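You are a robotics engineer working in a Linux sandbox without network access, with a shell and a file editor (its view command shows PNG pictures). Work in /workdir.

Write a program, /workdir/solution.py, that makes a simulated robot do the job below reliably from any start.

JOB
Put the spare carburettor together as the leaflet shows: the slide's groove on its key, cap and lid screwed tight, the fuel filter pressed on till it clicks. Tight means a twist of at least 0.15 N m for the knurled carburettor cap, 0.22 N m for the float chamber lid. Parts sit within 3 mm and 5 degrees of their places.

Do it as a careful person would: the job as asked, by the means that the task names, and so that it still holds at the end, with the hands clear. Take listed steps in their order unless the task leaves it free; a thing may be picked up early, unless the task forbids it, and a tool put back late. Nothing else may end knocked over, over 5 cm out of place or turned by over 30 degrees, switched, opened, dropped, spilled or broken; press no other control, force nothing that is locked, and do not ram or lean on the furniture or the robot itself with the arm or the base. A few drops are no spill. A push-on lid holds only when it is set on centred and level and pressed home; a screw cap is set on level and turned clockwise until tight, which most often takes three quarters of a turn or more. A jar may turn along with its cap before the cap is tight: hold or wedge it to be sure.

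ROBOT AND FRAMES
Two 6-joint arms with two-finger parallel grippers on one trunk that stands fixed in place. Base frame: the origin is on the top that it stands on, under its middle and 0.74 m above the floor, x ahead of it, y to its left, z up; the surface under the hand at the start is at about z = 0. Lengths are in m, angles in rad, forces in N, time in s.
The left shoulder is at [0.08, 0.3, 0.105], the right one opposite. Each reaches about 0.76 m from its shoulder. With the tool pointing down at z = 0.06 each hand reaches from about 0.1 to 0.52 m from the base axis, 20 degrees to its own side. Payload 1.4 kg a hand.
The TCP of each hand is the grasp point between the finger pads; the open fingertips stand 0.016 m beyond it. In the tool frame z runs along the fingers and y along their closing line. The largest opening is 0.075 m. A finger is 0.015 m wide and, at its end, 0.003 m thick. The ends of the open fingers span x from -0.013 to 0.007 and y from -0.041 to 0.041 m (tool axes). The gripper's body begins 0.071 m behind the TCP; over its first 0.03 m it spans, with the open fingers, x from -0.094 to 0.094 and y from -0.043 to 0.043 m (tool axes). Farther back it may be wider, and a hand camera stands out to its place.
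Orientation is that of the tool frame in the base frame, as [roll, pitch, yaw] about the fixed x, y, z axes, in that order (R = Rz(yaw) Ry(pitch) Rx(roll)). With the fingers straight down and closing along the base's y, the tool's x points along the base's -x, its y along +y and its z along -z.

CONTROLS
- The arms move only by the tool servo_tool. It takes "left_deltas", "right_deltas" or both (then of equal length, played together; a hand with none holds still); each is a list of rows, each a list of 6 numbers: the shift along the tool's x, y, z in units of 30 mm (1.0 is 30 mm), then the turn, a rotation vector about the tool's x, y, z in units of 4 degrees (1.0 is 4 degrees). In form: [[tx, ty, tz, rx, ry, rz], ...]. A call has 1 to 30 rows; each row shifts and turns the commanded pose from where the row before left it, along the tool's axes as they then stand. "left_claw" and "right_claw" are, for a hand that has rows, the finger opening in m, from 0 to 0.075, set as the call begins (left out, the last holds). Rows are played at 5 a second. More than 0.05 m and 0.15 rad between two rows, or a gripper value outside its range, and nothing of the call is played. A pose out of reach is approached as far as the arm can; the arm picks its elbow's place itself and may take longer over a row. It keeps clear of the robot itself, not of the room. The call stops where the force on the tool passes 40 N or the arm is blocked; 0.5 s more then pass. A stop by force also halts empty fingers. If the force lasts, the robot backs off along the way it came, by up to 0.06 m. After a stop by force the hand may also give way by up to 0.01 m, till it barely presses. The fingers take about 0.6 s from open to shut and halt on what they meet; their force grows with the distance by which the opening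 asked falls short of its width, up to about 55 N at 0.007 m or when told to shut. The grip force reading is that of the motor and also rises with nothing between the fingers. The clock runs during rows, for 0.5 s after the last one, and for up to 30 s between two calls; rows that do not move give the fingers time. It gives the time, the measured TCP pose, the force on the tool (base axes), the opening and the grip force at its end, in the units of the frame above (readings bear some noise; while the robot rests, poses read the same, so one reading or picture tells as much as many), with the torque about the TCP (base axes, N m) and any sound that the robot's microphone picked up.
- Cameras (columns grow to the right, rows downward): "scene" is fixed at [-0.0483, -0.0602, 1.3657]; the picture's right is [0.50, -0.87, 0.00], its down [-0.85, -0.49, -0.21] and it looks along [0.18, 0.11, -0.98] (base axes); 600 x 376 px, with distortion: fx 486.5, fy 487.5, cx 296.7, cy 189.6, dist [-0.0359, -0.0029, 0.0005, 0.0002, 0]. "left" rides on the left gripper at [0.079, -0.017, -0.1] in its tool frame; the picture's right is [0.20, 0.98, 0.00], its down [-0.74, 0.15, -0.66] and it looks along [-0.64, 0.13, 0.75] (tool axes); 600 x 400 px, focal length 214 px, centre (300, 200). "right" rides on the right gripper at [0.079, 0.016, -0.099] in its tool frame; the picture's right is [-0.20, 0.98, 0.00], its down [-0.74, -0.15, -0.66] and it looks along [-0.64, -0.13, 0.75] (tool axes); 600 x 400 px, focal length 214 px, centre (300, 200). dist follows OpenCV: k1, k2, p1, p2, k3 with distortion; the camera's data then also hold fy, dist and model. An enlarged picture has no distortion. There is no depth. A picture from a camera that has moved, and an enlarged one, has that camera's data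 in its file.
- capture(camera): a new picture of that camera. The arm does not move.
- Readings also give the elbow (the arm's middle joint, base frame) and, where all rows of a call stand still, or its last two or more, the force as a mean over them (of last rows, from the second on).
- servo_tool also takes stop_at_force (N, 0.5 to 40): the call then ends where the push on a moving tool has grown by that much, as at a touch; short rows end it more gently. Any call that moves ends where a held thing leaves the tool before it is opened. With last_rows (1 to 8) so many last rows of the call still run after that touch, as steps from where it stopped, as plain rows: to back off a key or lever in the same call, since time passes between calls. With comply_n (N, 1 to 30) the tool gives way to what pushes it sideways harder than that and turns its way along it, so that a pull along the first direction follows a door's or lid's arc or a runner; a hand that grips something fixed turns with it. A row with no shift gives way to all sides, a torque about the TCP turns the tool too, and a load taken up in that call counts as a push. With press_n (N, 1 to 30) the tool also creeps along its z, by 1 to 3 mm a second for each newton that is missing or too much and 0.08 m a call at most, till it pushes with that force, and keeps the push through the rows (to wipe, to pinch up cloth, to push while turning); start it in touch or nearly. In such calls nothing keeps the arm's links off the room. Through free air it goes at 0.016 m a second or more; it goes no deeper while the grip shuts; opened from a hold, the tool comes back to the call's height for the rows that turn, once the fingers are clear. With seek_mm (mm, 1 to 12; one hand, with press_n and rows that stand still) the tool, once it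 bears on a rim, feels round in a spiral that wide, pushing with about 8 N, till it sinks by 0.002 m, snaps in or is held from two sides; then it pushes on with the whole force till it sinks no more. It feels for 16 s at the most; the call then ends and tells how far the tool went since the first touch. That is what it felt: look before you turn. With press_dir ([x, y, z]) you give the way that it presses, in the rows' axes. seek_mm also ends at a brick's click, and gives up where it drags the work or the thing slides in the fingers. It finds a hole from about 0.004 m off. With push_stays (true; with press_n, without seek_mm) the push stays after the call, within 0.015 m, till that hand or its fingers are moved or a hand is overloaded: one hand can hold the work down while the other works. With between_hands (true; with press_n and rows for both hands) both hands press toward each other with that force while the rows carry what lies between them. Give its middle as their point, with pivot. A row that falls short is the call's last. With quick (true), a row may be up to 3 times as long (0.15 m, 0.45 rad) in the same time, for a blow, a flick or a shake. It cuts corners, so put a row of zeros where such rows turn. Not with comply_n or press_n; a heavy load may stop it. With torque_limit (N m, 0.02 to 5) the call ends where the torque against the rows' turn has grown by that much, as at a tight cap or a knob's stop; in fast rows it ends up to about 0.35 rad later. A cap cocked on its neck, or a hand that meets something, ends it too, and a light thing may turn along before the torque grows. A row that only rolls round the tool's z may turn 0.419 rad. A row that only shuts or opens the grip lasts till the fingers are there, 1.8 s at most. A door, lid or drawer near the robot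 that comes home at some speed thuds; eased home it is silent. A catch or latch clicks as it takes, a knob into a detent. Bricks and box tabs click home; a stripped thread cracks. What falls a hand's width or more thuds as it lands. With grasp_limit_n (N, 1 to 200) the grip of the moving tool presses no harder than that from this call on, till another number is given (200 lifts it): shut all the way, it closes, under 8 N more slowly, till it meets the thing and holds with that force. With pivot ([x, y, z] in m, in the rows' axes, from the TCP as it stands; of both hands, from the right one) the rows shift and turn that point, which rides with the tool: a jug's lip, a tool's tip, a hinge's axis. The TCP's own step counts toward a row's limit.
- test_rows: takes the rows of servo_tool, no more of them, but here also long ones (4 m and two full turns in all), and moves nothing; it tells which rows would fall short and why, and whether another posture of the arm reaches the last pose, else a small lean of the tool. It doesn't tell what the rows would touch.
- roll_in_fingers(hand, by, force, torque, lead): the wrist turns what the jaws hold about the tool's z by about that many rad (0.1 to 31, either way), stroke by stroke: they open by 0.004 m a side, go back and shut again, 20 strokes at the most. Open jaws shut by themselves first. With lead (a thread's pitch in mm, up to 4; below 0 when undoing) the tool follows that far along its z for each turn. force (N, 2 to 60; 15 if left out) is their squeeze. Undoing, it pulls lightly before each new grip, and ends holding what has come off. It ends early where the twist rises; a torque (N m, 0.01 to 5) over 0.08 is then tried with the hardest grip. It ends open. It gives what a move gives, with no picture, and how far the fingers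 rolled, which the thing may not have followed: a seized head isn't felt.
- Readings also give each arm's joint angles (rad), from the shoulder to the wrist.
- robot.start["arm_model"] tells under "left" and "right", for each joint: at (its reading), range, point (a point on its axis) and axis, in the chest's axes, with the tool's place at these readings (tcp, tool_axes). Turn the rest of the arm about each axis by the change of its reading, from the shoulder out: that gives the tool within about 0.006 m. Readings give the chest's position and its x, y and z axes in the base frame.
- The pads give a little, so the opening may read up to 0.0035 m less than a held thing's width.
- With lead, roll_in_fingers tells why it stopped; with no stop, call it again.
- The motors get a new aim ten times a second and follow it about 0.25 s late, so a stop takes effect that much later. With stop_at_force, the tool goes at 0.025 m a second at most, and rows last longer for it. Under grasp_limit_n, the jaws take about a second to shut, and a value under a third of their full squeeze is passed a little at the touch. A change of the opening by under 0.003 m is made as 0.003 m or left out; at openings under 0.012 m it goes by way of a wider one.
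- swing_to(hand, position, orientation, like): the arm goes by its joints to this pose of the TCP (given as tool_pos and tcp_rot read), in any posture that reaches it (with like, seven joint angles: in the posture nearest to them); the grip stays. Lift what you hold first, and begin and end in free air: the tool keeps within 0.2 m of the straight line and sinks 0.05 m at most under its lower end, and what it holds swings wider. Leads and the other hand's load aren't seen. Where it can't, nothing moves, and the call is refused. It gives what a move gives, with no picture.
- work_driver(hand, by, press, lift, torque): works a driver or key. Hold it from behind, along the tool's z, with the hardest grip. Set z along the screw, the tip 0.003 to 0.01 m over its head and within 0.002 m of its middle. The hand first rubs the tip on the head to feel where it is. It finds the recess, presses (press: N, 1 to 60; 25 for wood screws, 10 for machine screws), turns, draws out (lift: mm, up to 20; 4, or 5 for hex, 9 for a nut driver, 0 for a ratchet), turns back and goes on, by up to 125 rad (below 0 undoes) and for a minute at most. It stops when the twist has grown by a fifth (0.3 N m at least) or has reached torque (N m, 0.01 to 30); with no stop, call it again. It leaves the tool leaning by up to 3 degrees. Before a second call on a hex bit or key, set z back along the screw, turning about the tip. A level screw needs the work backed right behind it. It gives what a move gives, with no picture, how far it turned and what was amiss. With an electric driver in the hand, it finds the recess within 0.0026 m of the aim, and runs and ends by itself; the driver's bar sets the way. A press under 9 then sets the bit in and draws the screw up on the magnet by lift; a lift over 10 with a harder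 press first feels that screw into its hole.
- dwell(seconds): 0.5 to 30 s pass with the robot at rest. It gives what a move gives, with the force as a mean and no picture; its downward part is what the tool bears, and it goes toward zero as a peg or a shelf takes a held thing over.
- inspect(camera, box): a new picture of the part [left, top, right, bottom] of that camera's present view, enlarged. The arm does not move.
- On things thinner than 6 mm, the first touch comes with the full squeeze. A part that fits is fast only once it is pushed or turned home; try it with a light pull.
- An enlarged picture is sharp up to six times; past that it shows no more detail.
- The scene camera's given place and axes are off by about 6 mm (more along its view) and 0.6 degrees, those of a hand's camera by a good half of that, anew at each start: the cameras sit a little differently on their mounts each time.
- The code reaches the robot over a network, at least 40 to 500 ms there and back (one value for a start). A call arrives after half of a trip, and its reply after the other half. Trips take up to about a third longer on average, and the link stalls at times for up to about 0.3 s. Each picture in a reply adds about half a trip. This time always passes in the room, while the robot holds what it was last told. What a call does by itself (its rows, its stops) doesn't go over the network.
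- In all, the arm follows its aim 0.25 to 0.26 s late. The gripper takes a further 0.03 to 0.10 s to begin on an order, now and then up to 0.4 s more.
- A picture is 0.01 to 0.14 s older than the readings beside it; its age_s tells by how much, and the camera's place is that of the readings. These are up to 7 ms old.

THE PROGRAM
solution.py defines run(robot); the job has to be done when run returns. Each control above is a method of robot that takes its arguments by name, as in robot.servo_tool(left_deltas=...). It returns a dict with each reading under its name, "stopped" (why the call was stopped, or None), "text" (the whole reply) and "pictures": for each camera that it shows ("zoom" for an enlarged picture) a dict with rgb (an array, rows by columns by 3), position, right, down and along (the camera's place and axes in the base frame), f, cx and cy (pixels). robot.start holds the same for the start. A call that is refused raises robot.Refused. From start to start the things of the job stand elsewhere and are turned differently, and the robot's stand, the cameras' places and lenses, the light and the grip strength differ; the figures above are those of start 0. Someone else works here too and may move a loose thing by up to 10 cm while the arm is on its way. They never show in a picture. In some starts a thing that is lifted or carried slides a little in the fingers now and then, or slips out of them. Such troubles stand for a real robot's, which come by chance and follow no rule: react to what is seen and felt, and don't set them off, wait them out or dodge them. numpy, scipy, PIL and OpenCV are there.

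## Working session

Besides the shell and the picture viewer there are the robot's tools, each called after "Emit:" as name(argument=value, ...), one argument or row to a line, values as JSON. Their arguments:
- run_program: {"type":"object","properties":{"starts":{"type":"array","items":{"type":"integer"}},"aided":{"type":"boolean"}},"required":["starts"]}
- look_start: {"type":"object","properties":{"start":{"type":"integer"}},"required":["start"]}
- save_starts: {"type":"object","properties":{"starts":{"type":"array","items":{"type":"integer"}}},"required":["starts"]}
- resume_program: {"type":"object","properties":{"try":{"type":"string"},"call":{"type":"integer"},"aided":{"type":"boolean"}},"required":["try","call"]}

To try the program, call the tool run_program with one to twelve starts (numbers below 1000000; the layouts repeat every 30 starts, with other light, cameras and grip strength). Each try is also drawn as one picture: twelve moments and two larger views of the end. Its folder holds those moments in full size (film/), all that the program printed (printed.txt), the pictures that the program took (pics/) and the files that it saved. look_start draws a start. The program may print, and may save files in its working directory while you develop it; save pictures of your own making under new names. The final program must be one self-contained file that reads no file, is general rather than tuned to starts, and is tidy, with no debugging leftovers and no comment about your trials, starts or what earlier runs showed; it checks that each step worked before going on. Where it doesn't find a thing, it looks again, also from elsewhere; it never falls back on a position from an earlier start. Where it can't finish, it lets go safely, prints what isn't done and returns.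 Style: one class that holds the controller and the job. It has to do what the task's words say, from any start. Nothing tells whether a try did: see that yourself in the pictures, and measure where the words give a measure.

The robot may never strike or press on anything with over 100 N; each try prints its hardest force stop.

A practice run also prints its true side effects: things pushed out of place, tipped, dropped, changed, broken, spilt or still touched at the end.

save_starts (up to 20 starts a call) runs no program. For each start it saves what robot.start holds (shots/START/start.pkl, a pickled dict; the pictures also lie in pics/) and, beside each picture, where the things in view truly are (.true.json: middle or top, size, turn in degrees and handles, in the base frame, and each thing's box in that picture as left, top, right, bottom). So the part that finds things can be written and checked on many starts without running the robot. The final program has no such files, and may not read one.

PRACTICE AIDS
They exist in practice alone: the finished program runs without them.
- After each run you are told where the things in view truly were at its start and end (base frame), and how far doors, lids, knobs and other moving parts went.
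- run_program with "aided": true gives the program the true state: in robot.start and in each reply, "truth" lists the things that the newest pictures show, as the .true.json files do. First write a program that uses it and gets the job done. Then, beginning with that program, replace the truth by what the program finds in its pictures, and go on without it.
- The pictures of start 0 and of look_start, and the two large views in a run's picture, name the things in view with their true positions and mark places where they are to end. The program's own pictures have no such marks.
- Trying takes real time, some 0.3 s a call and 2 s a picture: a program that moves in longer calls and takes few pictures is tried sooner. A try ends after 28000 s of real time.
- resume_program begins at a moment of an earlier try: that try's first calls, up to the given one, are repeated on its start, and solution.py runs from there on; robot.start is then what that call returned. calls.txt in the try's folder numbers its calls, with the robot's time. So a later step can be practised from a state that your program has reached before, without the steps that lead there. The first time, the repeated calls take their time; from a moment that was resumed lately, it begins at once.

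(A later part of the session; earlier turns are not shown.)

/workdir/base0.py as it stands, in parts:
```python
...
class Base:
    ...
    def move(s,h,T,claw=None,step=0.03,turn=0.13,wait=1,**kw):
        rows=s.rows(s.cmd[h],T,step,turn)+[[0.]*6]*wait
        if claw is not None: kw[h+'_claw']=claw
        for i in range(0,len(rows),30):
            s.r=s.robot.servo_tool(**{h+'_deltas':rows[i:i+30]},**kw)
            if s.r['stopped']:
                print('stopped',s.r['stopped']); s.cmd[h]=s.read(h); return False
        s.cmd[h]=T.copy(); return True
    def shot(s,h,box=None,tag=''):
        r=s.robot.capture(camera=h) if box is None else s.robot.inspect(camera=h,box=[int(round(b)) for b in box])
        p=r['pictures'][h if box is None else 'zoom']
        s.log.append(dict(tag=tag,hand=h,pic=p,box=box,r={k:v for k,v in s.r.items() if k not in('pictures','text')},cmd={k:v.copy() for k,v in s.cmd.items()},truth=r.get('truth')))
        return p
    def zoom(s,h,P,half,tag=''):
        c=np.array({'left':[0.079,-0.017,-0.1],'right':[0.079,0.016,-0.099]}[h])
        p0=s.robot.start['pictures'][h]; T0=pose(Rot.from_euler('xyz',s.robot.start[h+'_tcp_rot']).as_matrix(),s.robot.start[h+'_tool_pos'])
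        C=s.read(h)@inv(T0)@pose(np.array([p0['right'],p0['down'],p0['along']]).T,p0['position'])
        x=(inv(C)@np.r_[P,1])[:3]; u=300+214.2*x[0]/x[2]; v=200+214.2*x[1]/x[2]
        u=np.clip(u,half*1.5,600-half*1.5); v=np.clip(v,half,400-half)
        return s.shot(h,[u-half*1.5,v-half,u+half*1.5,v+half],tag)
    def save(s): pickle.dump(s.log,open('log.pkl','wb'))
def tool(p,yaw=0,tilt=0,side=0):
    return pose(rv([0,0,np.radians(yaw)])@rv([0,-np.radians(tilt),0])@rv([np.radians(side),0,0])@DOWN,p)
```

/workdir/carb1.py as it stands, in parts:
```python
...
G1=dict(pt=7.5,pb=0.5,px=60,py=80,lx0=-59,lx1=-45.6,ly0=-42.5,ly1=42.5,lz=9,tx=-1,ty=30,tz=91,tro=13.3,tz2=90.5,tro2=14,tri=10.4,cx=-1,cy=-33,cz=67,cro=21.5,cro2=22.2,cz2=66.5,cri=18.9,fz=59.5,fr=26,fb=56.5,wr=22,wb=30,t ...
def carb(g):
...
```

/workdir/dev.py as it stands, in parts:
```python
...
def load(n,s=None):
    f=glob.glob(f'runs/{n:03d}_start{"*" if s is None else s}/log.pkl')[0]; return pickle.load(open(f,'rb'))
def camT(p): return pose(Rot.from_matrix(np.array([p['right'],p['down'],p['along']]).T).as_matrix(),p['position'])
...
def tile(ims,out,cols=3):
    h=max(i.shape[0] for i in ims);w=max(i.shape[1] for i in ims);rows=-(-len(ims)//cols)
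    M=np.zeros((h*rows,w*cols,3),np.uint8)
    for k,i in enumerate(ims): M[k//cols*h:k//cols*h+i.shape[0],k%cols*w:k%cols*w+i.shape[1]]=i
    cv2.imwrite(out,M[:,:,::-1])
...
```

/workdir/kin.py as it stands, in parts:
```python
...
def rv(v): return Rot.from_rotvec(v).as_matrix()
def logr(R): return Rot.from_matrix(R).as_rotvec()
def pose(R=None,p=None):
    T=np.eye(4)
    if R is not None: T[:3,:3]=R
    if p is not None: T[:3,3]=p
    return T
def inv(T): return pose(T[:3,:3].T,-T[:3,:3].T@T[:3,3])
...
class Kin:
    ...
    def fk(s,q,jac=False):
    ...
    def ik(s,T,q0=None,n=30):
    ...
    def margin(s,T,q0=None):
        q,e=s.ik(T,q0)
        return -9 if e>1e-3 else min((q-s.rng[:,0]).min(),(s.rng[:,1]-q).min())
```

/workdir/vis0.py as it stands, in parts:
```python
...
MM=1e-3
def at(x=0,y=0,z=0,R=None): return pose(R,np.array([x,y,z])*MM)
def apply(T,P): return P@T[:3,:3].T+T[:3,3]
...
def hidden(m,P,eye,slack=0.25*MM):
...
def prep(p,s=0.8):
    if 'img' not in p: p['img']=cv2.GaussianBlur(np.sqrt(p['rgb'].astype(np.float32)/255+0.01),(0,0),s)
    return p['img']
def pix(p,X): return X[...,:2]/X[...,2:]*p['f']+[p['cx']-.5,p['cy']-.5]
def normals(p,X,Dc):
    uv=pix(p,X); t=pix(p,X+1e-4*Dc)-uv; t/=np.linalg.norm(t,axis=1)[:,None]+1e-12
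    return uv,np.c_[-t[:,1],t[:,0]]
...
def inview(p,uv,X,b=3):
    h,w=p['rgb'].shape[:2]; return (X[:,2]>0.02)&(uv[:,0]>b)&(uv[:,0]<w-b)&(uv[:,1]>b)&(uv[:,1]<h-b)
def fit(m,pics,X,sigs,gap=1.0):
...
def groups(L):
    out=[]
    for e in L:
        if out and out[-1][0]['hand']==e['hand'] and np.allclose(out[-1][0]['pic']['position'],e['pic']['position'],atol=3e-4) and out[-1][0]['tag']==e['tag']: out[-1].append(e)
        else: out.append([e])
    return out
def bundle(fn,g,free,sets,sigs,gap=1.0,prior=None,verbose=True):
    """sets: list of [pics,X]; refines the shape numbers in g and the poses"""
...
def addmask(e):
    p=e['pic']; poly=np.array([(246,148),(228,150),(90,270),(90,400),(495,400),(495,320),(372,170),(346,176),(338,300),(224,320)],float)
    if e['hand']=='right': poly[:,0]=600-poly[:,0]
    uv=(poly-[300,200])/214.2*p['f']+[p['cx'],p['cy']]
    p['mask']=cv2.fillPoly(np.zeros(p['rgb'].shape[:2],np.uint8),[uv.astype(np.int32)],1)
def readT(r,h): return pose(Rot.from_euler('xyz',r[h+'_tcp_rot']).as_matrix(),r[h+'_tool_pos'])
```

View /workdir/v/a.png

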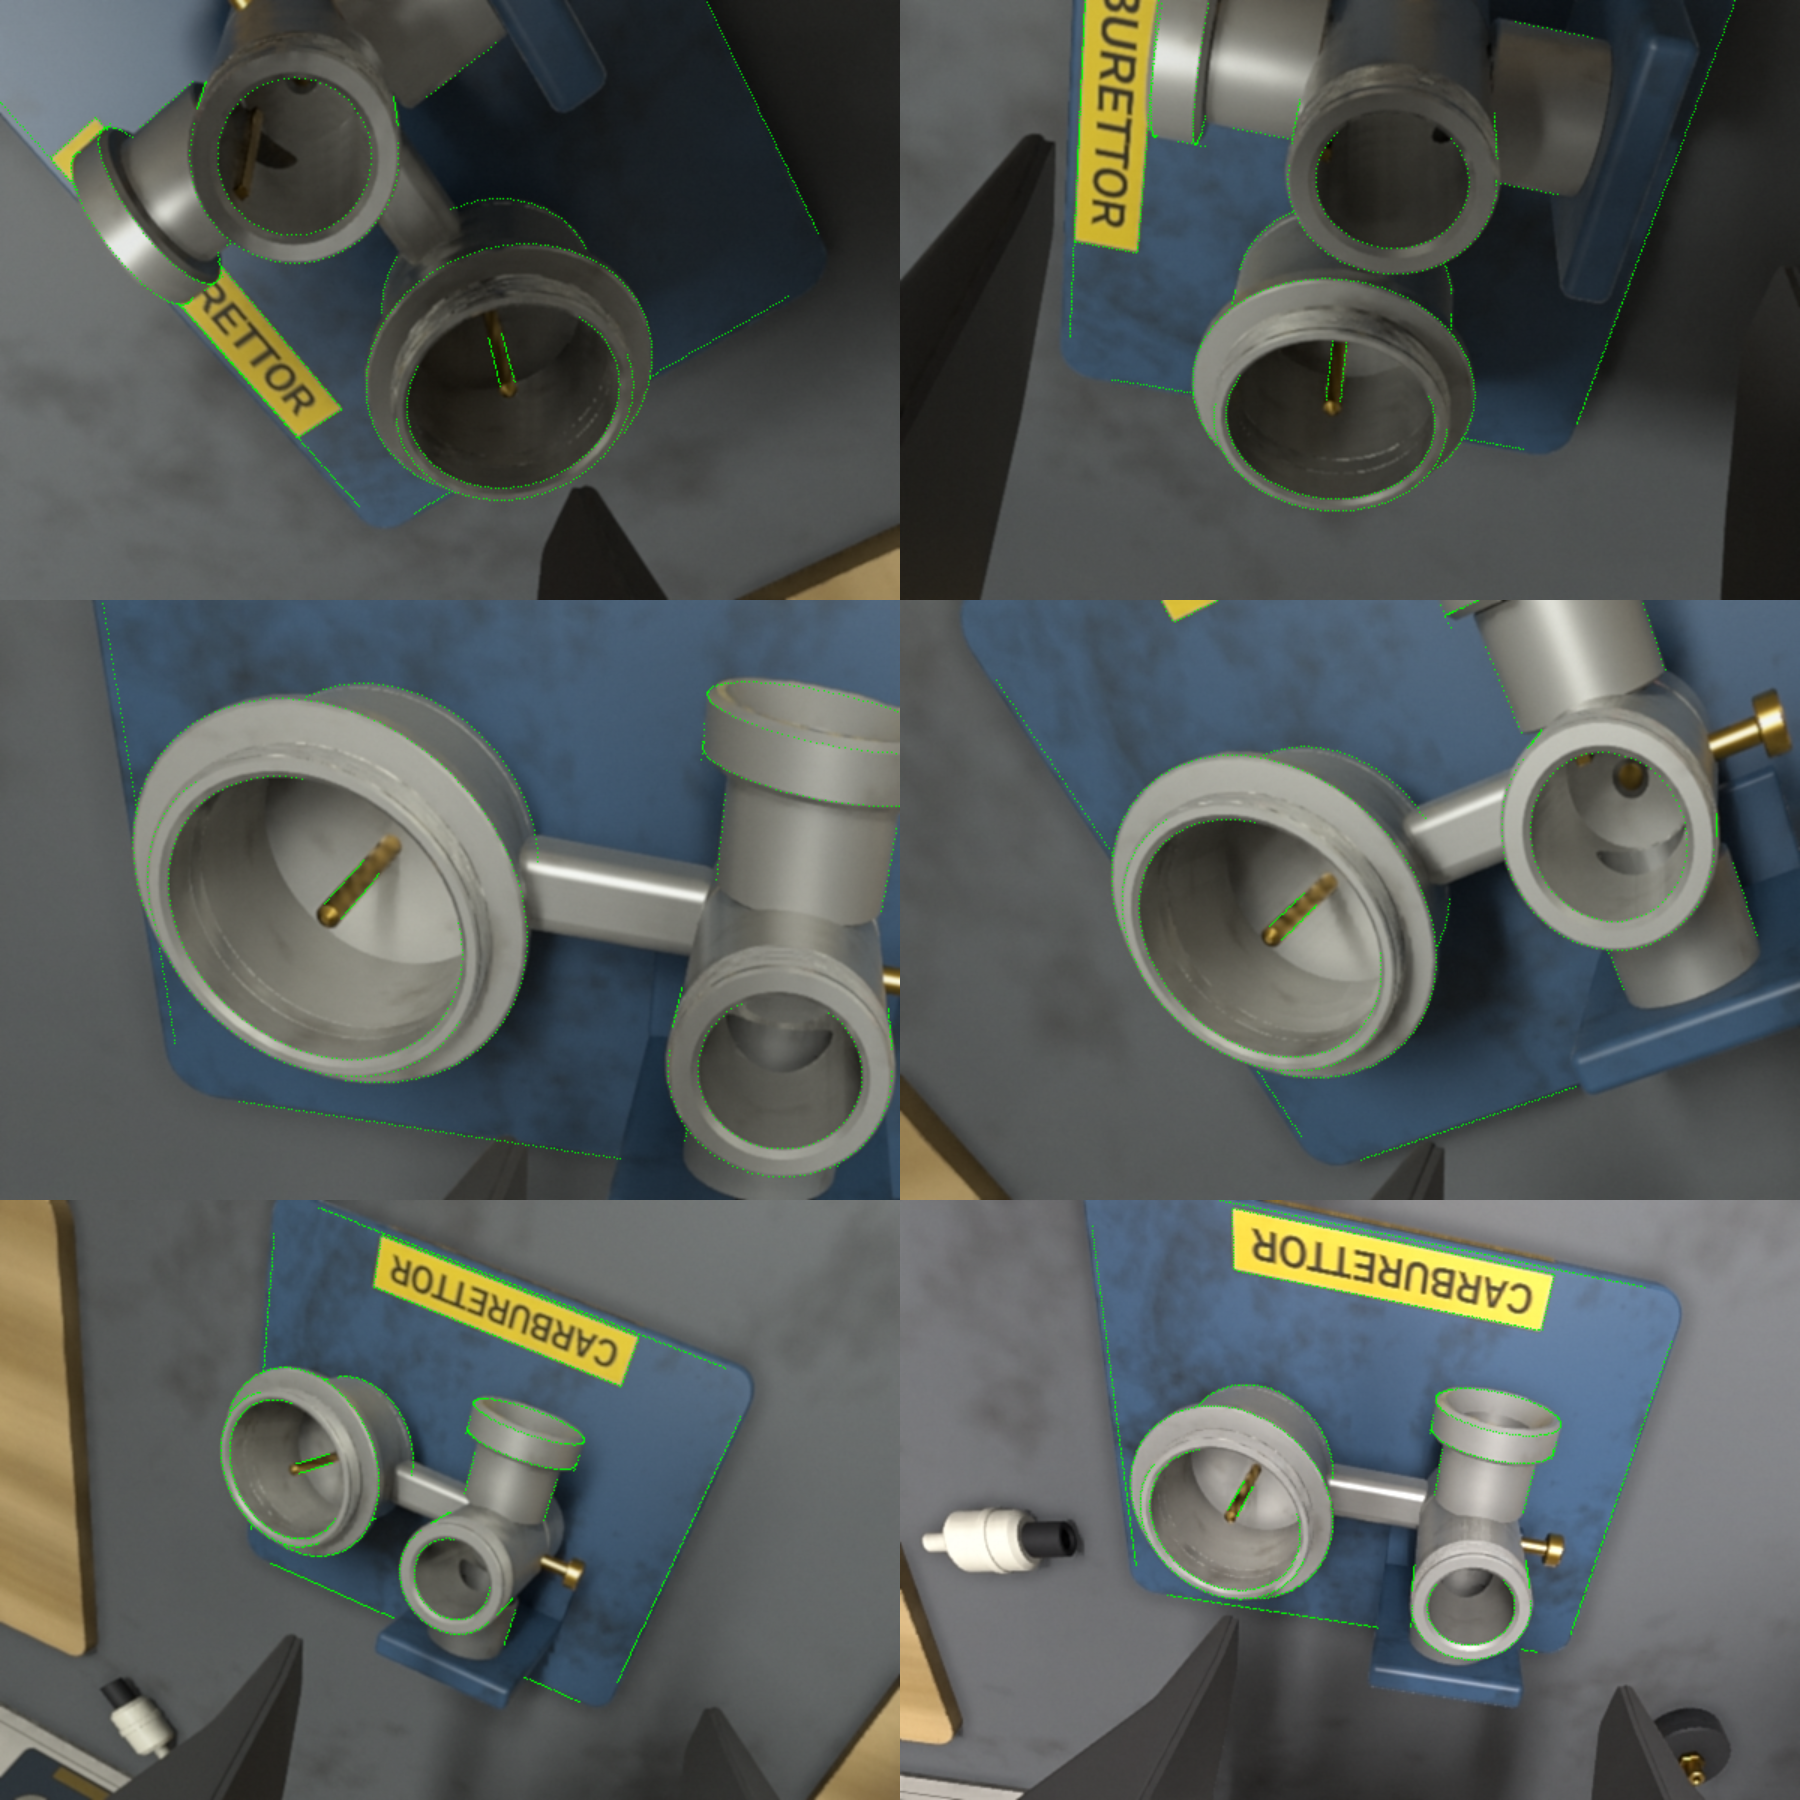

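```bash
cd /workdir; cat > t4.py <<'EOF'
from carb1 import *
import vis0
data=pickle.load(open('v/d5.pkl','rb'))
good=[d for d in data if d['sc']>0.5][::2]
sets=[[[e['pic'] for e in d['gr'][1:]],d['X']] for d in good]
L=load(4); Xs=pickle.load(open('v/x4.pkl','rb'))
for e in L: addmask(e)
sets+=[[[e['pic'] for e in g],X] for g,X in zip(groups(L),Xs)][:7]
def noplate(g):
    m=carb(g); m['lines']=m['lines'][8:]; return m
g=pickle.load(open('v/g1.pkl','rb'))
g['cx']=g['tx']=-1.5
free=[k for k in G1 if k not in('pb','py','px','pt','tro','cro','fb','tx','cx','ty','cy','tz')]
g=bundle(noplate,g,free,sets,[1.5,1,1,1,.7,.7,.7,.5,.5,.5,.3,.3,.3],gap=1.5)
pickle.dump((g,[s[1] for s in sets]),open('v/g2.pkl','wb'))
# plate edges from blueness
from scipy.optimize import least_squares
res={}
for name,A,B,nrm in(('x+',[60,-65,0],[60,0,0],[1,0,0]),('x-',[-60,-70,0],[-60,-48,0],[-1,0,0]),('x-',[-60,48,0],[-60,70,0],[-1,0,0]),('y+',[-50,80,0],[50,80,0],[0,1,0]),('y-',[-50,-80,0],[50,-80,0],[0,-1,0])):
    for pics,X in sets:
        p=pics[0]; eye=inv(X)[:3,3]; near=(eye-np.array(A)*MM)@nrm>0
        P=(np.linspace(A,B,30)+[-1.5,0,0 if near else 8])*MM; P=P[~hidden(carb(g),P,eye)]
        if len(P)<5: continue
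        Q=apply(X,P); uv,n=normals(p,Q,np.tile((np.array(B)-A)/50.,(len(P),1))@X[:3,:3].T); ok=inview(p,uv,Q,14)
        ok[ok]&=p['mask'][uv[ok,1].astype(int),uv[ok,0].astype(int)]==0
        if ok.sum()<5: continue
        uv=uv[ok];n=n[ok]; o=pix(p,apply(X,P[ok]+np.array(nrm)*1e-3))-uv; n*=np.sign((o*n).sum(1))[:,None]
        s=np.arange(-12,12,.25); gr=(uv[:,None]+s[None,:,None]*n[:,None]).astype(np.float32)
        c=cv2.remap(prep(p),gr[...,0],gr[...,1],cv2.INTER_LINEAR); b=((c[...,2]-c[...,0])/c.sum(2)).mean(0)
        j=np.argmax(b[:-8]-b[8:])+4; u=(uv+s[j]*n).mean(0)
        d=np.r_[(u+.5-[p['cx'],p['cy']])/p['f'],1]@X[:3,:3]
        k=np.argmax(np.abs(nrm)); res.setdefault((name,near),[]).append((eye[k]/MM,eye[2]/MM,d[k]/d[2]))
for k,v in sorted(res.items()):
    v=np.array(v); f=lambda x:v[:,0]+(x[1]-v[:,1])*v[:,2]-x[0]
    r=least_squares(f,[0,0],loss='cauchy',f_scale=.3); print(k,len(v),r.x,np.median(np.abs(r.fun)))
EOF
time python3 t4.py
```

```text
{'lx0': '-60.19(0.03)', 'lx1': '-46.59(0.03)', 'ly0': '-43.09(0.04)', 'ly1': '42.82(0.04)', 'lz': '8.89(0.08)', 'tz2': '89.48(0.05)', 'tro2': '14.23(0.02)', 'tri': '10.47(0.01)', 'cz': '66.28(0.05)', 'cro2': '20.92(0.03)', 'cz2': '67.36(0.07)', 'cri': '18.81(0.01)', 'fz': '58.63(0.05)', 'fr': '26.07(0.01)', 'wr': '21.95(0.02)', 'wb': '25.75(0.09)', 'tw': '14.47(0.02)', 'bz': '57.34(0.04)', 'bx': '-38.01(0.02)', 'br': '15.05(0.02)', 'bx2': '-30.92(0.02)', 'bw': '11.70(0.02)', 'mw': '12.31(0.02)', 'pinr': '1.33(0.02)'}
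per edge {0: '0.68/0.10', 1: '0.68/0.09', 2: '0.51/0.18', 3: '0.68/0.09', 4: '0.72/0.09', 5: '0.74/0.07', 6: '0.40/0.30', 7: '0.59/0.14', 8: '0.62/0.12', 9: '0.46/0.21', 10: '0.64/0.09', 11: '0.71/0.09', 12: '0.63/0.13', 13: '0.38/0.28', 14: '0.88/0.05', 15: '0.90/0.04', 16: '0.84/0.07', 17: '0.91/0.03'}Traceback (most recent call last):
  File "/workdir/t4.py", line 21, in <module>
    p=pics[0]; eye=inv(X)[:3,3]; near=(eye-np.array(A)*MM)@nrm>0
      ~~~~^^^
IndexError: list index out of range

real	0m20.920s
user	0m26.506s
sys	0m1.238s
```

```bash
cd /workdir; sed -i "s/for d in data if d\['sc'\]>0.5\]/for d in data if d['sc']>0.5 and len(d['gr'])>1]/" t4.py; time python3 t4.py
```

```text
{'lx0': '-60.19(0.03)', 'lx1': '-46.59(0.03)', 'ly0': '-43.09(0.04)', 'ly1': '42.82(0.04)', 'lz': '8.89(0.08)', 'tz2': '89.48(0.05)', 'tro2': '14.23(0.02)', 'tri': '10.47(0.01)', 'cz': '66.28(0.05)', 'cro2': '20.92(0.03)', 'cz2': '67.36(0.07)', 'cri': '18.81(0.01)', 'fz': '58.63(0.05)', 'fr': '26.07(0.01)', 'wr': '21.95(0.02)', 'wb': '25.75(0.09)', 'tw': '14.47(0.02)', 'bz': '57.34(0.04)', 'bx': '-38.01(0.02)', 'br': '15.05(0.02)', 'bx2': '-30.92(0.02)', 'bw': '11.70(0.02)', 'mw': '12.31(0.02)', 'pinr': '1.33(0.02)'}
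per edge {0: '0.68/0.10', 1: '0.68/0.09', 2: '0.51/0.18', 3: '0.68/0.09', 4: '0.72/0.09', 5: '0.74/0.07', 6: '0.40/0.30', 7: '0.59/0.14', 8: '0.62/0.12', 9: '0.46/0.21', 10: '0.64/0.09', 11: '0.71/0.09', 12: '0.63/0.13', 13: '0.38/0.28', 14: '0.88/0.05', 15: '0.90/0.04', 16: '0.84/0.07', 17: '0.91/0.03'}
('x+', np.False_) 42 [59.95  7.28] 0.1909164085115016
('x-', np.False_) 39 [-62.54   8.55] 0.08162164945039052
('x-', np.True_) 33 [-62.53  -0.26] 0.08413817489160635
('y+', np.False_) 18 [81.22  7.81] 0.08333985142742506
('y+', np.True_) 13 [81.31  6.41] 0.10501418238244753
('y-', np.False_) 34 [-81.6    7.62] 0.0972276475949343
('y-', np.True_) 10 [-81.19  -2.09] 0.12389641869454948
real	0m19.995s
user	0m25.443s
sys	0m0.975s
```

```bash
cd /workdir; cat > t5.py <<'EOF'
from carb1 import *
g,_=pickle.load(open('v/g2.pkl','rb'))
s=62/63.22
for k in g:
    if k in('lx0','lx1','tx','cx'): g[k]=(g[k]+1.5)*s
    elif k=='bx' or k=='bx2': g[k]=(g[k]+1.5)*s
    elif k in('ly0','ly1','ty','cy'): g[k]=(g[k]-30.47)*s+30
    else: g[k]*=s
g.update(px=60,py=80,pt=7.7,pb=0)
print({k:round(float(v),2) for k,v in g.items()})
pickle.dump(g,open('v/g3.pkl','wb'))
def mod(g,plate=False):
    m=carb(g)
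    if not plate: m['lines']=m['lines'][8:]
    return m
data=pickle.load(open('v/d5.pkl','rb'))
rng=np.random.default_rng(0)
for d in data:
    pics=[e['pic'] for e in d['gr']]
    X=d['X']@at(-1.5,0,0); X[:3,3]*=s
    X,sc=fit(mod(g),pics,X,[2,1.5,1,1,.7,.5,.5,.3,.3]); d['X']=X; d['sc']=sc
    for p in pics: p.pop('img',None)
print(np.array([d['sc'] for d in data]))
pickle.dump(data,open('v/d5b.pkl','wb'))
EOF
python3 t5.py
cat > t6.py <<'EOF'
from vis0 import *
from scipy.optimize import least_squares
data=pickle.load(open('v/d5b.pkl','rb'))
for s in(0,1,5):
  st=pickle.load(open(f'shots/{s}/start.pkl','rb'))
  for h in('left','right'):
    k=Kin(st['arm_model'][h],np.array(st['chest position']))
    D=[d for d in data if d['s']==s and d['gr'][0]['hand']==h and d['sc']>0.47 and len(d['gr'])>1]
    C=inv(readT(st,h))@camT(st['pictures'][h])
    obs=[]
    for d in D:
        r=d['gr'][0]['r']; T=readT(r,h); q,e=k.ik(T,np.array(r[h+'_joint angles'])[J])
        true=at(*d['c'])@inv(d['X'])@inv(C); obs.append((q,T,true,np.array(r[h+'_joint angles'])[J]))
    print('==',s,h,len(D),'q-vs-read',np.abs([o[0]-o[3] for o in obs]).max())
    E=np.array([np.r_[(t[:3,3]-T[:3,3])*1e3,np.degrees(logr(t[:3,:3]@T[:3,:3].T))] for q,T,t,_ in obs])
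    print('raw mean',E.mean(0),'sd',E.std(0))
    def res(x):
        out=[]
        for q,T,t,_ in obs:
            P=k.fk(q+x[:6])@pose(rv(x[9:12]),x[6:9])
            out.append(np.r_[(t[:3,3]-P[:3,3])*1e3,np.degrees(logr(t[:3,:3]@P[:3,:3].T))*3])
        return np.r_[np.ravel(out),x[:6]/.05,x[6:9]/.003,x[9:12]/.006]
    r=least_squares(res,np.zeros(12),loss='soft_l1'); R=r.fun[:-12].reshape(-1,6)
    print('dq deg',np.degrees(r.x[:6]),'mount',r.x[6:9]*1e3,np.degrees(r.x[9:]),'res sd',R.std(0)/[1,1,1,3,3,3])
    if s==0 and h=='left':
        for (q,T,t,_),e in zip(obs,E):
            qt,_=k.ik(t@inv(pose(rv(r.x[9:12]),r.x[6:9])),q); print(q,e,np.degrees(qt-q))
EOF
python3 t6.py
```

```text
{'pt': 7.7, 'pb': 0.0, 'px': 60.0, 'py': 80.0, 'lx0': -57.56, 'lx1': -44.22, 'ly0': -42.14, 'ly1': 42.11, 'lz': 8.72, 'tx': 0.0, 'ty': 30.0, 'tz': 86.92, 'tro': 13.04, 'tz2': 87.75, 'tro2': 13.95, 'tri': 10.27, 'cx': 0.0, 'cy': -32.0, 'cz': 65.0, 'cro': 21.09, 'cro2': 20.52, 'cz2': 66.06, 'cri': 18.44, 'fz': 57.5, 'fr': 25.57, 'fb': 55.41, 'wr': 21.52, 'wb': 25.26, 'tw': 14.19, 'bz': 56.23, 'bx': -35.8, 'br': 14.76, 'bx2': -28.85, 'bw': 11.47, 'mw': 12.07, 'pinr': 1.3}
[0.6  0.63 0.71 0.7  0.69 0.6  0.65 0.66 0.68 0.59 0.66 0.69 0.68 0.6  0.57 0.62 0.64 0.59 0.61 0.6  0.61 0.57 0.25 0.22 0.64 0.65 0.68 0.67 0.71 0.69 0.66 0.67 0.68 0.63 0.67 0.67 0.66 0.62 0.66
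 0.56 0.62 0.61 0.62 0.63 0.59 0.72 0.71 0.73 0.71 0.71 0.62 0.73 0.65 0.73 0.7  0.67 0.65 0.64 0.69 0.65 0.64 0.67 0.69 0.65 0.6  0.6  0.23 0.27 0.7  0.71 0.69 0.67 0.7  0.71 0.7  0.55 0.64 0.68
 0.64 0.65 0.59 0.7  0.67 0.69 0.68 0.63 0.67 0.62 0.62 0.72 0.71 0.68 0.72 0.68 0.71 0.32 0.7  0.69 0.62 0.64 0.66 0.67 0.6  0.63 0.64 0.63 0.63 0.6  0.62 0.61 0.7  0.74 0.21 0.22 0.21 0.19 0.19
 0.29 0.27 0.26 0.69 0.68 0.63 0.59 0.66 0.67 0.63 0.63 0.63 0.64 0.58 0.65 0.26]
== 0 left 22 q-vs-read 0.003005559661808044
raw mean [ 5.27  5.29 -9.98  1.79  1.65 -0.47] sd [1.67 2.63 1.72 0.47 0.38 0.13]
dq deg [-1.51  1.22  0.14  1.13 -0.16 -1.91] mount [-3.89 -0.87  4.45] [ 0.12 -0.17  0.03] res sd [0.69 1.56 1.83 0.34 0.34 0.14]
[ 1.   -0.48  2.21  0.95  1.94  1.46] [  7.91  12.85 -13.6    2.45   0.95  -0.47] [-2.56 -0.01  1.74 -0.13 -0.91 -3.1 ]
[0.64 0.2  1.46 1.49 1.57 0.98] [ 6.01  8.46 -7.8   1.5   2.03 -0.53] [-1.34  1.88 -1.22  2.06  0.01 -1.83]
[ 0.6  -0.07  1.72  1.24  1.53  0.74] [  4.96   7.57 -10.04   1.63   2.07  -0.6 ] [-1.45  1.54 -0.28  1.67 -0.29 -2.03]
[0.36 0.   1.74 1.26 1.23 0.46] [ 5.13  4.36 -8.8   0.9   2.2  -0.34] [-1.2   2.22 -1.11  2.03 -0.03 -1.69]
[ 0.44 -0.01  1.7   1.29  1.24  0.46] [ 5.85  5.07 -9.31  1.07  2.22 -0.32] [-1.48  2.21 -0.97  2.07 -0.14 -1.94]
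[ 0.97 -0.39  2.09  0.98  1.93  0.76] [  7.59   9.56 -12.11   2.29   0.97  -0.59] [-2.09  0.1   1.7  -0.11 -0.7  -2.71]
[ 0.38 -0.25  2.07  0.93  1.13  0.16] [ 4.56  2.21 -9.62  1.06  1.94 -0.4 ] [-1.17  2.07 -0.48  1.55 -0.19 -1.8 ]
[ 0.29 -0.23  2.02  1.    1.1  -0.17] [ 4.07 -0.14 -8.76  0.88  2.11 -0.4 ] [-0.8   2.29 -0.72  1.49  0.02 -1.41]
[0.74 0.24 1.45 1.46 1.57 0.16] [ 7.03  4.69 -7.41  1.51  1.67 -0.55] [-1.33  1.84 -1.21  1.81  0.15 -1.86]
[ 0.93 -0.32  2.09  0.9   1.9   0.29] [  6.87   6.89 -11.26   2.18   1.12  -0.56] [-1.8   0.51  1.24  0.09 -0.59 -2.34]
[ 0.89 -0.05  1.71  1.24  1.86  0.23] [ 6.18  6.47 -8.56  2.06  1.57 -0.61] [-1.49  0.87  0.31  1.01 -0.27 -2.07]
[0.79 0.31 1.35 1.48 1.57 0.03] [ 6.53  4.51 -7.32  1.73  1.6  -0.52] [-1.23  1.83 -1.33  2.03  0.25 -1.71]
[ 0.67  0.34  1.37  1.43  1.57 -0.09] [ 5.83  4.03 -7.4   1.51  1.96 -0.46] [-1.15  2.17 -1.83  2.29  0.16 -1.59]
[ 0.84 -0.38  2.09  0.91  1.6  -0.48] [  4.61   3.82 -11.69   2.07   1.62  -0.3 ] [-2.05  1.31  0.42  0.92 -0.74 -2.13]
[ 1.09 -0.26  2.07  0.91  1.97 -0.32] [  6.77   5.56 -11.12   2.41   1.01  -0.64] [-1.96  0.44  1.16  0.1  -0.62 -2.61]
[ 0.79 -0.05  1.73  1.19  1.57 -0.63] [ 3.26  3.77 -9.58  1.79  1.67 -0.35] [-1.48  1.3  -0.13  1.33 -0.15 -1.77]
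[ 1.06  0.08  1.7   1.19  1.89 -0.41] [  6.17   5.53 -10.22   2.24   1.54  -0.53] [-1.69  0.9   0.36  0.84 -0.39 -2.21]
[ 0.8  -0.46  2.13  0.95  1.59 -0.7 ] [  3.73   2.99 -12.16   1.92   1.79  -0.44] [-2.23  1.39  0.48  0.79 -0.98 -2.37]
[ 0.81 -0.36  2.1   0.88  1.59 -0.73] [  3.75   3.54 -11.99   1.96   1.79  -0.3 ] [-2.07  1.42  0.26  1.01 -0.85 -2.09]
[ 1.13  0.01  1.82  1.15  1.9  -0.66] [  5.6    5.73 -10.57   2.33   1.31  -0.63] [-1.76  0.71  0.63  0.57 -0.29 -2.43]
[ 0.76  0.02  1.74  1.12  1.31 -1.04] [ 1.14  3.99 -9.22  1.85  1.6  -0.17] [-1.38  1.49 -0.51  1.84  0.11 -1.59]
[ 0.96 -0.09  1.82  1.16  1.61 -0.9 ] [  2.37   4.87 -11.1    1.92   1.51  -0.65] [-1.74  0.89  0.51  0.97 -0.45 -2.27]
== 0 right 20 q-vs-read 0.005213647294191048
raw mean [  2.68  -9.41 -11.16  -2.57   0.54  -1.08] sd [1.7  1.85 1.52 0.11 0.61 0.14]
dq deg [-0.73  0.58  0.97  0.92  0.87  0.17] mount [1.11 1.25 2.14] [ 0.01  0.11 -0.01] res sd [0.79 0.7  0.84 0.14 0.2  0.13]
== 1 left 22 q-vs-read 0.0030350391530358234
raw mean [-4.26 -2.4  -0.47 -1.34 -0.85  0.73] sd [1.44 0.95 1.05 0.32 0.36 0.12]
dq deg [ 1.15 -1.19  2.6  -2.92  0.35  1.78] mount [ 0.34  2.16 -5.36] [-0.13  0.06 -0.04] res sd [0.83 0.62 1.25 0.2  0.17 0.11]
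== 1 right 20 q-vs-read 0.0031410510485652132
raw mean [-11.34   8.6   -2.05   1.88  -3.32  -0.14] sd [2.9  2.07 2.55 0.55 0.41 0.18]
dq deg [ 2.98 -0.58  3.35 -5.99  2.39  2.04] mount [  6.58   1.5  -10.76] [ 0.27 -0.55  0.01] res sd [1.26 2.39 1.76 0.67 0.31 0.29]
== 5 left 20 q-vs-read 0.003932361669879203
raw mean [ -3.96 -10.6    2.14  -1.07  -3.56   1.66] sd [3.96 2.66 2.33 0.91 0.38 0.37]
dq deg [ 2.71 -0.62  2.23 -4.21  3.29  3.59] mount [-1.76 -0.22 -8.2 ] [-0.11 -0.24 -0.03] res sd [1.06 1.4  1.19 0.52 0.43 0.13]
== 5 right 13 q-vs-read 0.003022079656650245
raw mean [ 12.01 -15.66 -14.93  -4.63   2.69   1.33] sd [3.22 2.22 3.85 0.74 0.66 0.31]
dq deg [-3.13  2.63  0.06  2.57 -0.61 -4.33] mount [ 1.31 -2.07  0.49] [-0.35 -0.16 -0.02] res sd [1.32 1.46 3.52 0.21 0.53 0.3 ]
```

```bash
cd /workdir; cat > t7.py <<'EOF'
from vis0 import *
data=pickle.load(open('v/d5b.pkl','rb'))
sets=[]
def tw(w,p,c): return np.r_[np.cross(w,c-p),w]
for s in(0,1,5):
  st=pickle.load(open(f'shots/{s}/start.pkl','rb'))
  for h in('left','right'):
    k=Kin(st['arm_model'][h],np.array(st['chest position']))
    D=[d for d in data if d['s']==s and d['gr'][0]['hand']==h and d['sc']>0.5 and len(d['gr'])>1]
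    C=inv(readT(st,h))@camT(st['pictures'][h]); rows=[];qp=None
    for d in D:
        r=d['gr'][0]['r']; T=readT(r,h); q,e=k.ik(T,np.array(r[h+'_joint angles'])[J])
        cam=camT(d['gr'][0]['pic']); true=at(*d['c'])@inv(d['X']); E=true@inv(cam); c=np.r_[d['c'],55]*MM
        y=np.r_[E[:3,:3]@c+E[:3,3]-c,logr(E[:3,:3])]
        F,Jm,P=k.fk(q,True); A=Jm[3:].T; f={}
        Js=np.array([tw(A[j],P[j],c) for j in range(6)]).T
        f['off']=Js*.03
        R=T[:3,:3]
        f['mountp']=np.r_[R,np.zeros((3,3))]*.003
        f['mountr']=np.array([tw(R[:,j],cam[:3,3],c) for j in range(3)]).T*.006
        f['toolr']=np.array([tw(R[:,j],T[:3,3],c) for j in range(3)]).T*.03
        f['toolp']=np.r_[R,np.zeros((3,3))]*.01
        f['basep']=np.r_[np.eye(3),np.zeros((3,3))]*.005
        f['baser']=np.array([tw(np.eye(3)[j],P[0],c) for j in range(3)]).T*.02
        f['len']=np.array([np.r_[P[j+1]-P[j],0,0,0] for j in(1,2,3)]).T*.02
        f['gain']=Js*(q-k.at)*.02
        f['sin']=np.c_[Js*np.sin(q),Js*np.cos(q)]*.02
        mass=[(0.5*(P[1]+P[2]),1.2,1),(.5*(P[2]+P[3]),1,2),(P[4],.4,3),(P[5],.9,5)]
        tau=np.array([sum(np.cross(p-P[j],[0,0,-9.8*m])@A[j] for p,m,l in mass if l>=j) for j in range(6)])
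        f['sag']=Js*tau*np.array([0,.005,.005,.03,.03,.03])
        f['sagsign']=Js*np.tanh(tau/.1)*.01
        f['back']=Js*(np.sign(q-qp) if qp is not None else 0)*.005; qp=q
        u=np.cross(A[1],[0,0,1])
        f['yawframe']=np.array([np.r_[u,0,0,0]*.005,np.r_[A[1],0,0,0]*.005,tw(u,P[1],c)*.02]).T
        f['skew']=np.array([tw(np.cross(A[j],A[j-1] if j in(4,5) else v)/1,P[j],c) for j,v in((2,[0,0,1.]),(2,u),(3,[0,0,1.]),(3,u),(4,0),(5,0))]).T*.01
        f['scale']=np.r_[cam[:3,3]-c,0,0,0][:,None]*.01
        f['tcprot']=np.array([tw(v,T[:3,3],c) for v in(u,A[1],np.array([0,0,1.]))]).T*.03
        f['tcprotb']=np.array([tw(v,T[:3,3],c) for v in np.eye(3)]).T*.03
        rows.append((y,f))
    sets.append(rows)
sd=np.array([.3e-3]*3+[.002,.002,.001])
def ev(keys,show=False):
    tot=0;R=[]
    for rows in sets:
        A=np.vstack([np.hstack([f[k] for k in keys])/sd[:,None] for y,f in rows]); y=np.concatenate([y/sd for y,f in rows])
        H=A.T@A+np.eye(A.shape[1]); x=np.linalg.solve(H,A.T@y); r=y-A@x
        tot+=r@r+x@x+np.linalg.slogdet(H)[1]; R.append(r.reshape(-1,6)*sd)
        if show:
            i=0;print(len(rows),R[-1].std(0)*[1e3,1e3,1e3,57.3,57.3,57.3])
            for k in keys: n=rows[0][1][k].shape[1]; print('    ',k,x[i:i+n]); i+=n
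    return tot,np.vstack(R).std(0)*[1e3,1e3,1e3,57.3,57.3,57.3]
if __name__=='__main__':
  keys=['off','mountp','mountr']; allk=list(sets[0][0][1])
  print(ev(keys))
  for it in range(6):
    sc=sorted((ev(keys+[k])[0],k) for k in allk if k not in keys); print([(k,int(v)) for v,k in sc[:6]]); keys.append(sc[0][1]); print(keys,ev(keys))
  ev(keys[:7],True)
EOF
python3 t7.py
```

```text
(np.float64(11292.670689400542), array([1.09, 1.02, 1.45, 0.45, 0.42, 0.19]))
[('basep', 3518), ('tcprot', 5221), ('yawframe', 6183), ('tcprotb', 6865), ('baser', 7606), ('sin', 7624)]
['off', 'mountp', 'mountr', 'basep'] (np.float64(3518.591319274484), array([0.61, 0.49, 0.5 , 0.16, 0.21, 0.16]))
[('baser', 2191), ('tcprotb', 2319), ('tcprot', 2527), ('skew', 2784), ('yawframe', 2922), ('sin', 3253)]
['off', 'mountp', 'mountr', 'basep', 'baser'] (np.float64(2191.7464521804286), array([0.52, 0.39, 0.31, 0.1 , 0.13, 0.12]))
[('sin', 2057), ('back', 2073), ('skew', 2078), ('gain', 2092), ('sag', 2110), ('sagsign', 2132)]
['off', 'mountp', 'mountr', 'basep', 'baser', 'sin'] (np.float64(2057.819108398683), array([0.48, 0.35, 0.25, 0.09, 0.12, 0.09]))
[('skew', 2014), ('sagsign', 2032), ('tcprotb', 2039), ('tcprot', 2046), ('sag', 2053), ('scale', 2057)]
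['off', 'mountp', 'mountr', 'basep', 'baser', 'sin', 'skew'] (np.float64(2014.8011597679856), array([0.44, 0.31, 0.24, 0.08, 0.11, 0.09]))
[('sagsign', 1998), ('scale', 2015), ('sag', 2022), ('tcprot', 2023), ('yawframe', 2026), ('len', 2030)]
['off', 'mountp', 'mountr', 'basep', 'baser', 'sin', 'skew', 'sagsign'] (np.float64(1998.3238166386238), array([0.43, 0.29, 0.23, 0.08, 0.11, 0.08]))
[('scale', 1998), ('yawframe', 2010), ('sag', 2010), ('tcprot', 2011), ('len', 2015), ('tcprotb', 2020)]
['off', 'mountp', 'mountr', 'basep', 'baser', 'sin', 'skew', 'sagsign', 'scale'] (np.float64(1998.978563879963), array([0.43, 0.29, 0.23, 0.08, 0.11, 0.08]))
22 [0.34 0.33 0.19 0.07 0.14 0.08]
     off [ 0.37  0.25 -0.06  0.84  0.04 -0.18]
     mountp [-1.44  0.02  0.01]
     mountr [ 0.16 -0.13  0.09]
     basep [ 2.59  0.2  -1.43]
     baser [ 0.38 -0.17 -0.25]
     sin [-0.83  0.15  0.65  0.94 -0.05 -0.05 -0.62 -0.71 -0.16  0.37  0.08 -0.03]
     skew [ 0.06  0.46 -0.8  -0.51 -0.71 -0.76]
20 [0.54 0.34 0.25 0.07 0.1  0.08]
     off [0.44 0.43 0.23 1.22 0.24 0.71]
     mountp [ 0.12 -0.09 -0.67]
     mountr [0.63 0.41 0.16]
     basep [ 1.91 -0.15 -1.73]
     baser [ 0.39 -0.97  0.29]
     sin [-1.14 -0.18 -0.33  0.13 -0.11 -0.04 -0.04  0.62  0.04  0.16  0.5   0.17]
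     skew [-0.37 -0.79  0.16  0.25 -0.2  -0.58]
22 [0.37 0.26 0.25 0.06 0.08 0.09]
     off [ 0.12  0.07 -0.21 -0.32  0.    0.55]
     mountp [ 0.38  0.3  -0.74]
     mountr [-0.52  0.1  -0.17]
     basep [-0.83  0.11 -1.02]
     baser [-0.09 -0.54 -0.08]
     sin [-0.24  0.23  0.42 -0.57 -0.12 -0.    0.21 -0.2  -0.01  0.2   0.58 -0.2 ]
     skew [ 0.86 -0.5  -0.88  0.55  0.29 -0.18]
20 [0.44 0.25 0.23 0.11 0.14 0.08]
     off [ 0.71  0.99 -0.68 -1.06  0.5   0.57]
     mountp [ 1.59 -0.56 -0.03]
     mountr [ 0.21 -0.6   0.31]
     basep [-1.98  0.16 -1.84]
     baser [ 1.1  -2.29  0.47]
     sin [-0.56  0.46  0.43 -0.96 -0.16 -0.31 -0.61  0.38 -0.1   0.14  1.01 -0.22]
     skew [-0.96 -0.03  1.03 -0.35  0.42  0.68]
20 [0.54 0.32 0.25 0.09 0.09 0.1 ]
     off [ 0.58  0.66 -0.24 -1.11  2.07  0.99]
     mountp [-0.53 -0.25 -2.24]
     mountr [-0.33 -1.02 -0.12]
     basep [-1.92 -0.54 -1.1 ]
     baser [-0.34 -1.23 -0.39]
     sin [-1.1   0.15  0.22 -0.38 -1.18 -0.05 -0.37  0.03  0.16  0.19  0.6  -0.11]
     skew [-0.93  0.71  0.36 -0.67 -0.43 -0.78]
13 [0.38 0.35 0.27 0.06 0.08 0.09]
     off [-0.84  0.74  0.34  1.88 -0.73 -0.85]
     mountp [-0.39 -0.9  -1.  ]
     mountr [1.19 0.11 0.  ]
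     basep [ 3.71  0.2  -2.04]
     baser [ 0.09 -1.1  -0.56]
     sin [ 0.49 -0.24 -0.06  1.16 -0.69  0.14  1.18 -0.1   0.36  1.49  0.53  0.14]
     skew [-0.23  0.27 -0.22 -0.96 -0.2  -0.56]
```

```bash
cd /workdir
cat > e3.py <<'EOF'
def run(robot):
    b=Base(robot)
    names={'left':['throttle slide','jet needle','slide spring','knurled carburettor cap'],'right':['brass float','red fibre washer','float chamber lid','fuel filter']}
    for h,sg in(('left',1),('right',-1)):
        home=b.cmd[h].copy()
        bd=np.array(b.truth['slide parts board' if h=='left' else 'float parts board']['centre'])
        b.move(h,tool([bd[0]-0.05,bd[1],0.10],0))
        for gap in(0.075,0.05,0.025,0.0):
            b.move(h,b.cmd[h],claw=gap,wait=6); b.shot(h,None,f'f{gap}'); b.shot(h,[195,130,405,270],f'f{gap}')
            if gap==0: b.shot(h,[250,140,350,207],f'f{gap}')
        b.move(h,tool([0.33,0.3*sg,0.15],0),claw=0.075)
        for t in robot.capture(camera=h).get('truth',[]): b.truth[t['name']]=t
        for n in names[h]:
            if n not in b.truth: continue
            c=np.array(b.truth[n]['centre']); az=np.degrees(np.arctan2(c[1]-.3*sg,c[0]-.06))
            for yaw,back,z in((-90,0.0,.085),(-30,0.035,.085),(30,-0.03,.085),(90,0.02,.085)):
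                R=tool([0,0,0],az+yaw); p=c+R[:3,:3]@[-back,0,0]; p[2]=z
                T=pose(R[:3,:3],p)
                if b.kin[h].margin(T)<0.02 or p[0]>0.47: continue
                b.move(h,T); b.zoom(h,c,45,n)
            T=b.cmd[h].copy();T[2,3]=0.13; b.move(h,T)
        b.move(h,home)
    b.save()
EOF
cat kin.py base0.py e3.py > solution.py
```

```text
(no output)
```

Emit:
run_program(
  starts=[0,3,1],
  aided=true,
)

```text
start 0: the program ran to its end; ended at 119 s after 98 calls; force stops 0; side effects: none; picture: runs/006_start0/film.png
truly, at the start (base frame, m): spare carburettor middle [0.285, 0.077, 0.046], turned -90.0 degrees; throttle slide middle [0.207, 0.473, 0.017], turned -106.0 degrees; jet needle middle [0.385, 0.297, 0.033], turned -90.0 degrees; slide spring middle [0.391, 0.221, 0.005], turned -11.0 degrees; brass float middle [0.197, -0.235, 0.018], turned -164.0 degrees; red fibre washer middle [0.3, -0.233, 0.018], turned -90.0 degrees; float chamber lid middle [0.405, -0.192, 0.022], turned -144.0 degrees; fuel filter middle [0.461, -0.055, 0.01], turned -133.0 degrees; slide parts board middle [0.345, 0.342, 0.023], turned -90.0 degrees; float parts board middle [0.345, -0.188, 0.01], turned -90.0 degrees; carburettor leaflet middle [0.614, 0.039, 0.133], turned -95.0 degrees
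truly, at the end (base frame, m): spare carburettor middle [0.285, 0.077, 0.046], turned -90.0 degrees; throttle slide middle [0.207, 0.473, 0.017], turned -106.0 degrees; jet needle middle [0.385, 0.297, 0.033], turned -90.0 degrees; slide spring middle [0.391, 0.221, 0.005], turned -11.0 degrees; brass float middle [0.197, -0.235, 0.018], turned -164.0 degrees; red fibre washer middle [0.3, -0.233, 0.018], turned -90.0 degrees; knurled carburettor cap middle [0.252, 0.4, 0.022], turned -18.0 degrees; float chamber lid middle [0.405, -0.192, 0.022], turned -144.0 degrees; fuel filter middle [0.461, -0.055, 0.01], turned -133.0 degrees; float parts board middle [0.345, -0.188, 0.01], turned -90.0 degrees; slide parts board middle [0.345, 0.342, 0.023], turned -90.0 degrees; carburettor leaflet middle [0.614, 0.039, 0.133], turned -95.0 degrees

start 3: the program ran to its end; ended at 117 s after 106 calls; force stops 0; side effects: none; picture: runs/006_start3/film.png
truly, at the start (base frame, m): spare carburettor middle [0.235, 0.027, 0.046], turned -90.0 degrees; throttle slide middle [0.394, 0.316, 0.01], turned -80.0 degrees; jet needle middle [0.316, 0.288, 0.033], turned -83.0 degrees; slide spring middle [0.41, 0.284, 0.013], turned -89.0 degrees; brass float middle [0.382, -0.093, 0.018], turned 59.0 degrees; red fibre washer middle [0.236, -0.274, 0.018], turned -87.0 degrees; knurled carburettor cap middle [0.376, 0.161, 0.013], turned 174.0 degrees; float chamber lid middle [0.138, -0.144, 0.013], turned 88.0 degrees; fuel filter middle [0.423, -0.255, 0.01], turned -159.0 degrees; slide parts board middle [0.271, 0.328, 0.023], turned -83.0 degrees; float parts board middle [0.279, -0.228, 0.01], turned -87.0 degrees; carburettor leaflet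 middle [0.564, 0.045, 0.133], turned -90.0 degrees
truly, at the end (base frame, m): spare carburettor middle [0.235, 0.027, 0.046], turned -90.0 degrees; throttle slide middle [0.394, 0.316, 0.01], turned -80.0 degrees; jet needle middle [0.316, 0.288, 0.033], turned -83.0 degrees; slide spring middle [0.41, 0.284, 0.013], turned -89.0 degrees; brass float middle [0.382, -0.093, 0.018], turned 59.0 degrees; red fibre washer middle [0.236, -0.274, 0.018], turned -87.0 degrees; knurled carburettor cap middle [0.376, 0.161, 0.013], turned 174.0 degrees; float chamber lid middle [0.138, -0.144, 0.013], turned 88.0 degrees; fuel filter middle [0.423, -0.255, 0.01], turned -159.0 degrees; float parts board middle [0.279, -0.228, 0.01], turned -87.0 degrees; slide parts board middle [0.271, 0.328, 0.023], turned -83.0 degrees; carburettor leaflet middle [0.564, 0.045, 0.133], turned -90.0 degrees

start 1: the program ran to its end; ended at 109 s after 106 calls; force stops 0; side effects: none; picture: runs/006_start1/film.png
truly, at the start (base frame, m): spare carburettor middle [0.235, 0.027, 0.046], turned -90.0 degrees; throttle slide middle [0.242, 0.366, 0.026], turned -124.0 degrees; slide spring middle [0.39, 0.193, 0.013], turned 37.0 degrees; brass float middle [0.14, -0.191, 0.018], turned 129.0 degrees; red fibre washer middle [0.25, -0.283, 0.018], turned -90.0 degrees; knurled carburettor cap middle [0.335, 0.174, 0.013], turned 56.0 degrees; float chamber lid middle [0.178, -0.264, 0.018], turned -86.0 degrees; fuel filter middle [0.285, -0.097, 0.01], turned 102.0 degrees; float parts board middle [0.295, -0.238, 0.01], turned -90.0 degrees; slide parts board middle [0.244, 0.347, 0.023], turned -78.0 degrees; carburettor leaflet middle [0.517,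 -0.027, 0.133], turned -91.0 degrees
truly, at the end (base frame, m): spare carburettor middle [0.235, 0.027, 0.046], turned -90.0 degrees; throttle slide middle [0.242, 0.366, 0.026], turned -124.0 degrees; jet needle middle [0.292, 0.311, 0.033], turned -78.0 degrees; slide spring middle [0.39, 0.193, 0.013], turned 37.0 degrees; brass float middle [0.14, -0.191, 0.018], turned 129.0 degrees; red fibre washer middle [0.25, -0.283, 0.018], turned -90.0 degrees; knurled carburettor cap middle [0.335, 0.174, 0.013], turned 56.0 degrees; float chamber lid middle [0.178, -0.264, 0.018], turned -86.0 degrees; fuel filter middle [0.285, -0.097, 0.01], turned 102.0 degrees; float parts board middle [0.295, -0.238, 0.01], turned -90.0 degrees; slide parts board middle [0.244, 0.347, 0.023], turned -78.0 degrees; carburettor leaflet middle [0.517, -0.027, 0.133], turned -91.0 degrees
```

```bash
cd /workdir; python3 - <<'EOF'
from dev import *
L=load(6,0)
tile([e['pic']['rgb'] for e in L if e['tag'][0]=='f' and e['tag'][1]=='0' and e['hand']=='left'],'v/a.png',3)
L=load(6,1)+load(6,3)
for nm,names in(('b',['throttle slide','jet needle','slide spring','knurled carburettor cap']),('c',['brass float','red fibre washer','float chamber lid','fuel filter'])):
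    ims=[]
    for n in names:
        x=[e['pic']['rgb'][:,75:525] for e in L if e['tag']==n]; ims+=x[:2]+x[-2:]
    tile(ims,f'v/{nm}.png',4)
EOF
```

```text
(no output)
```

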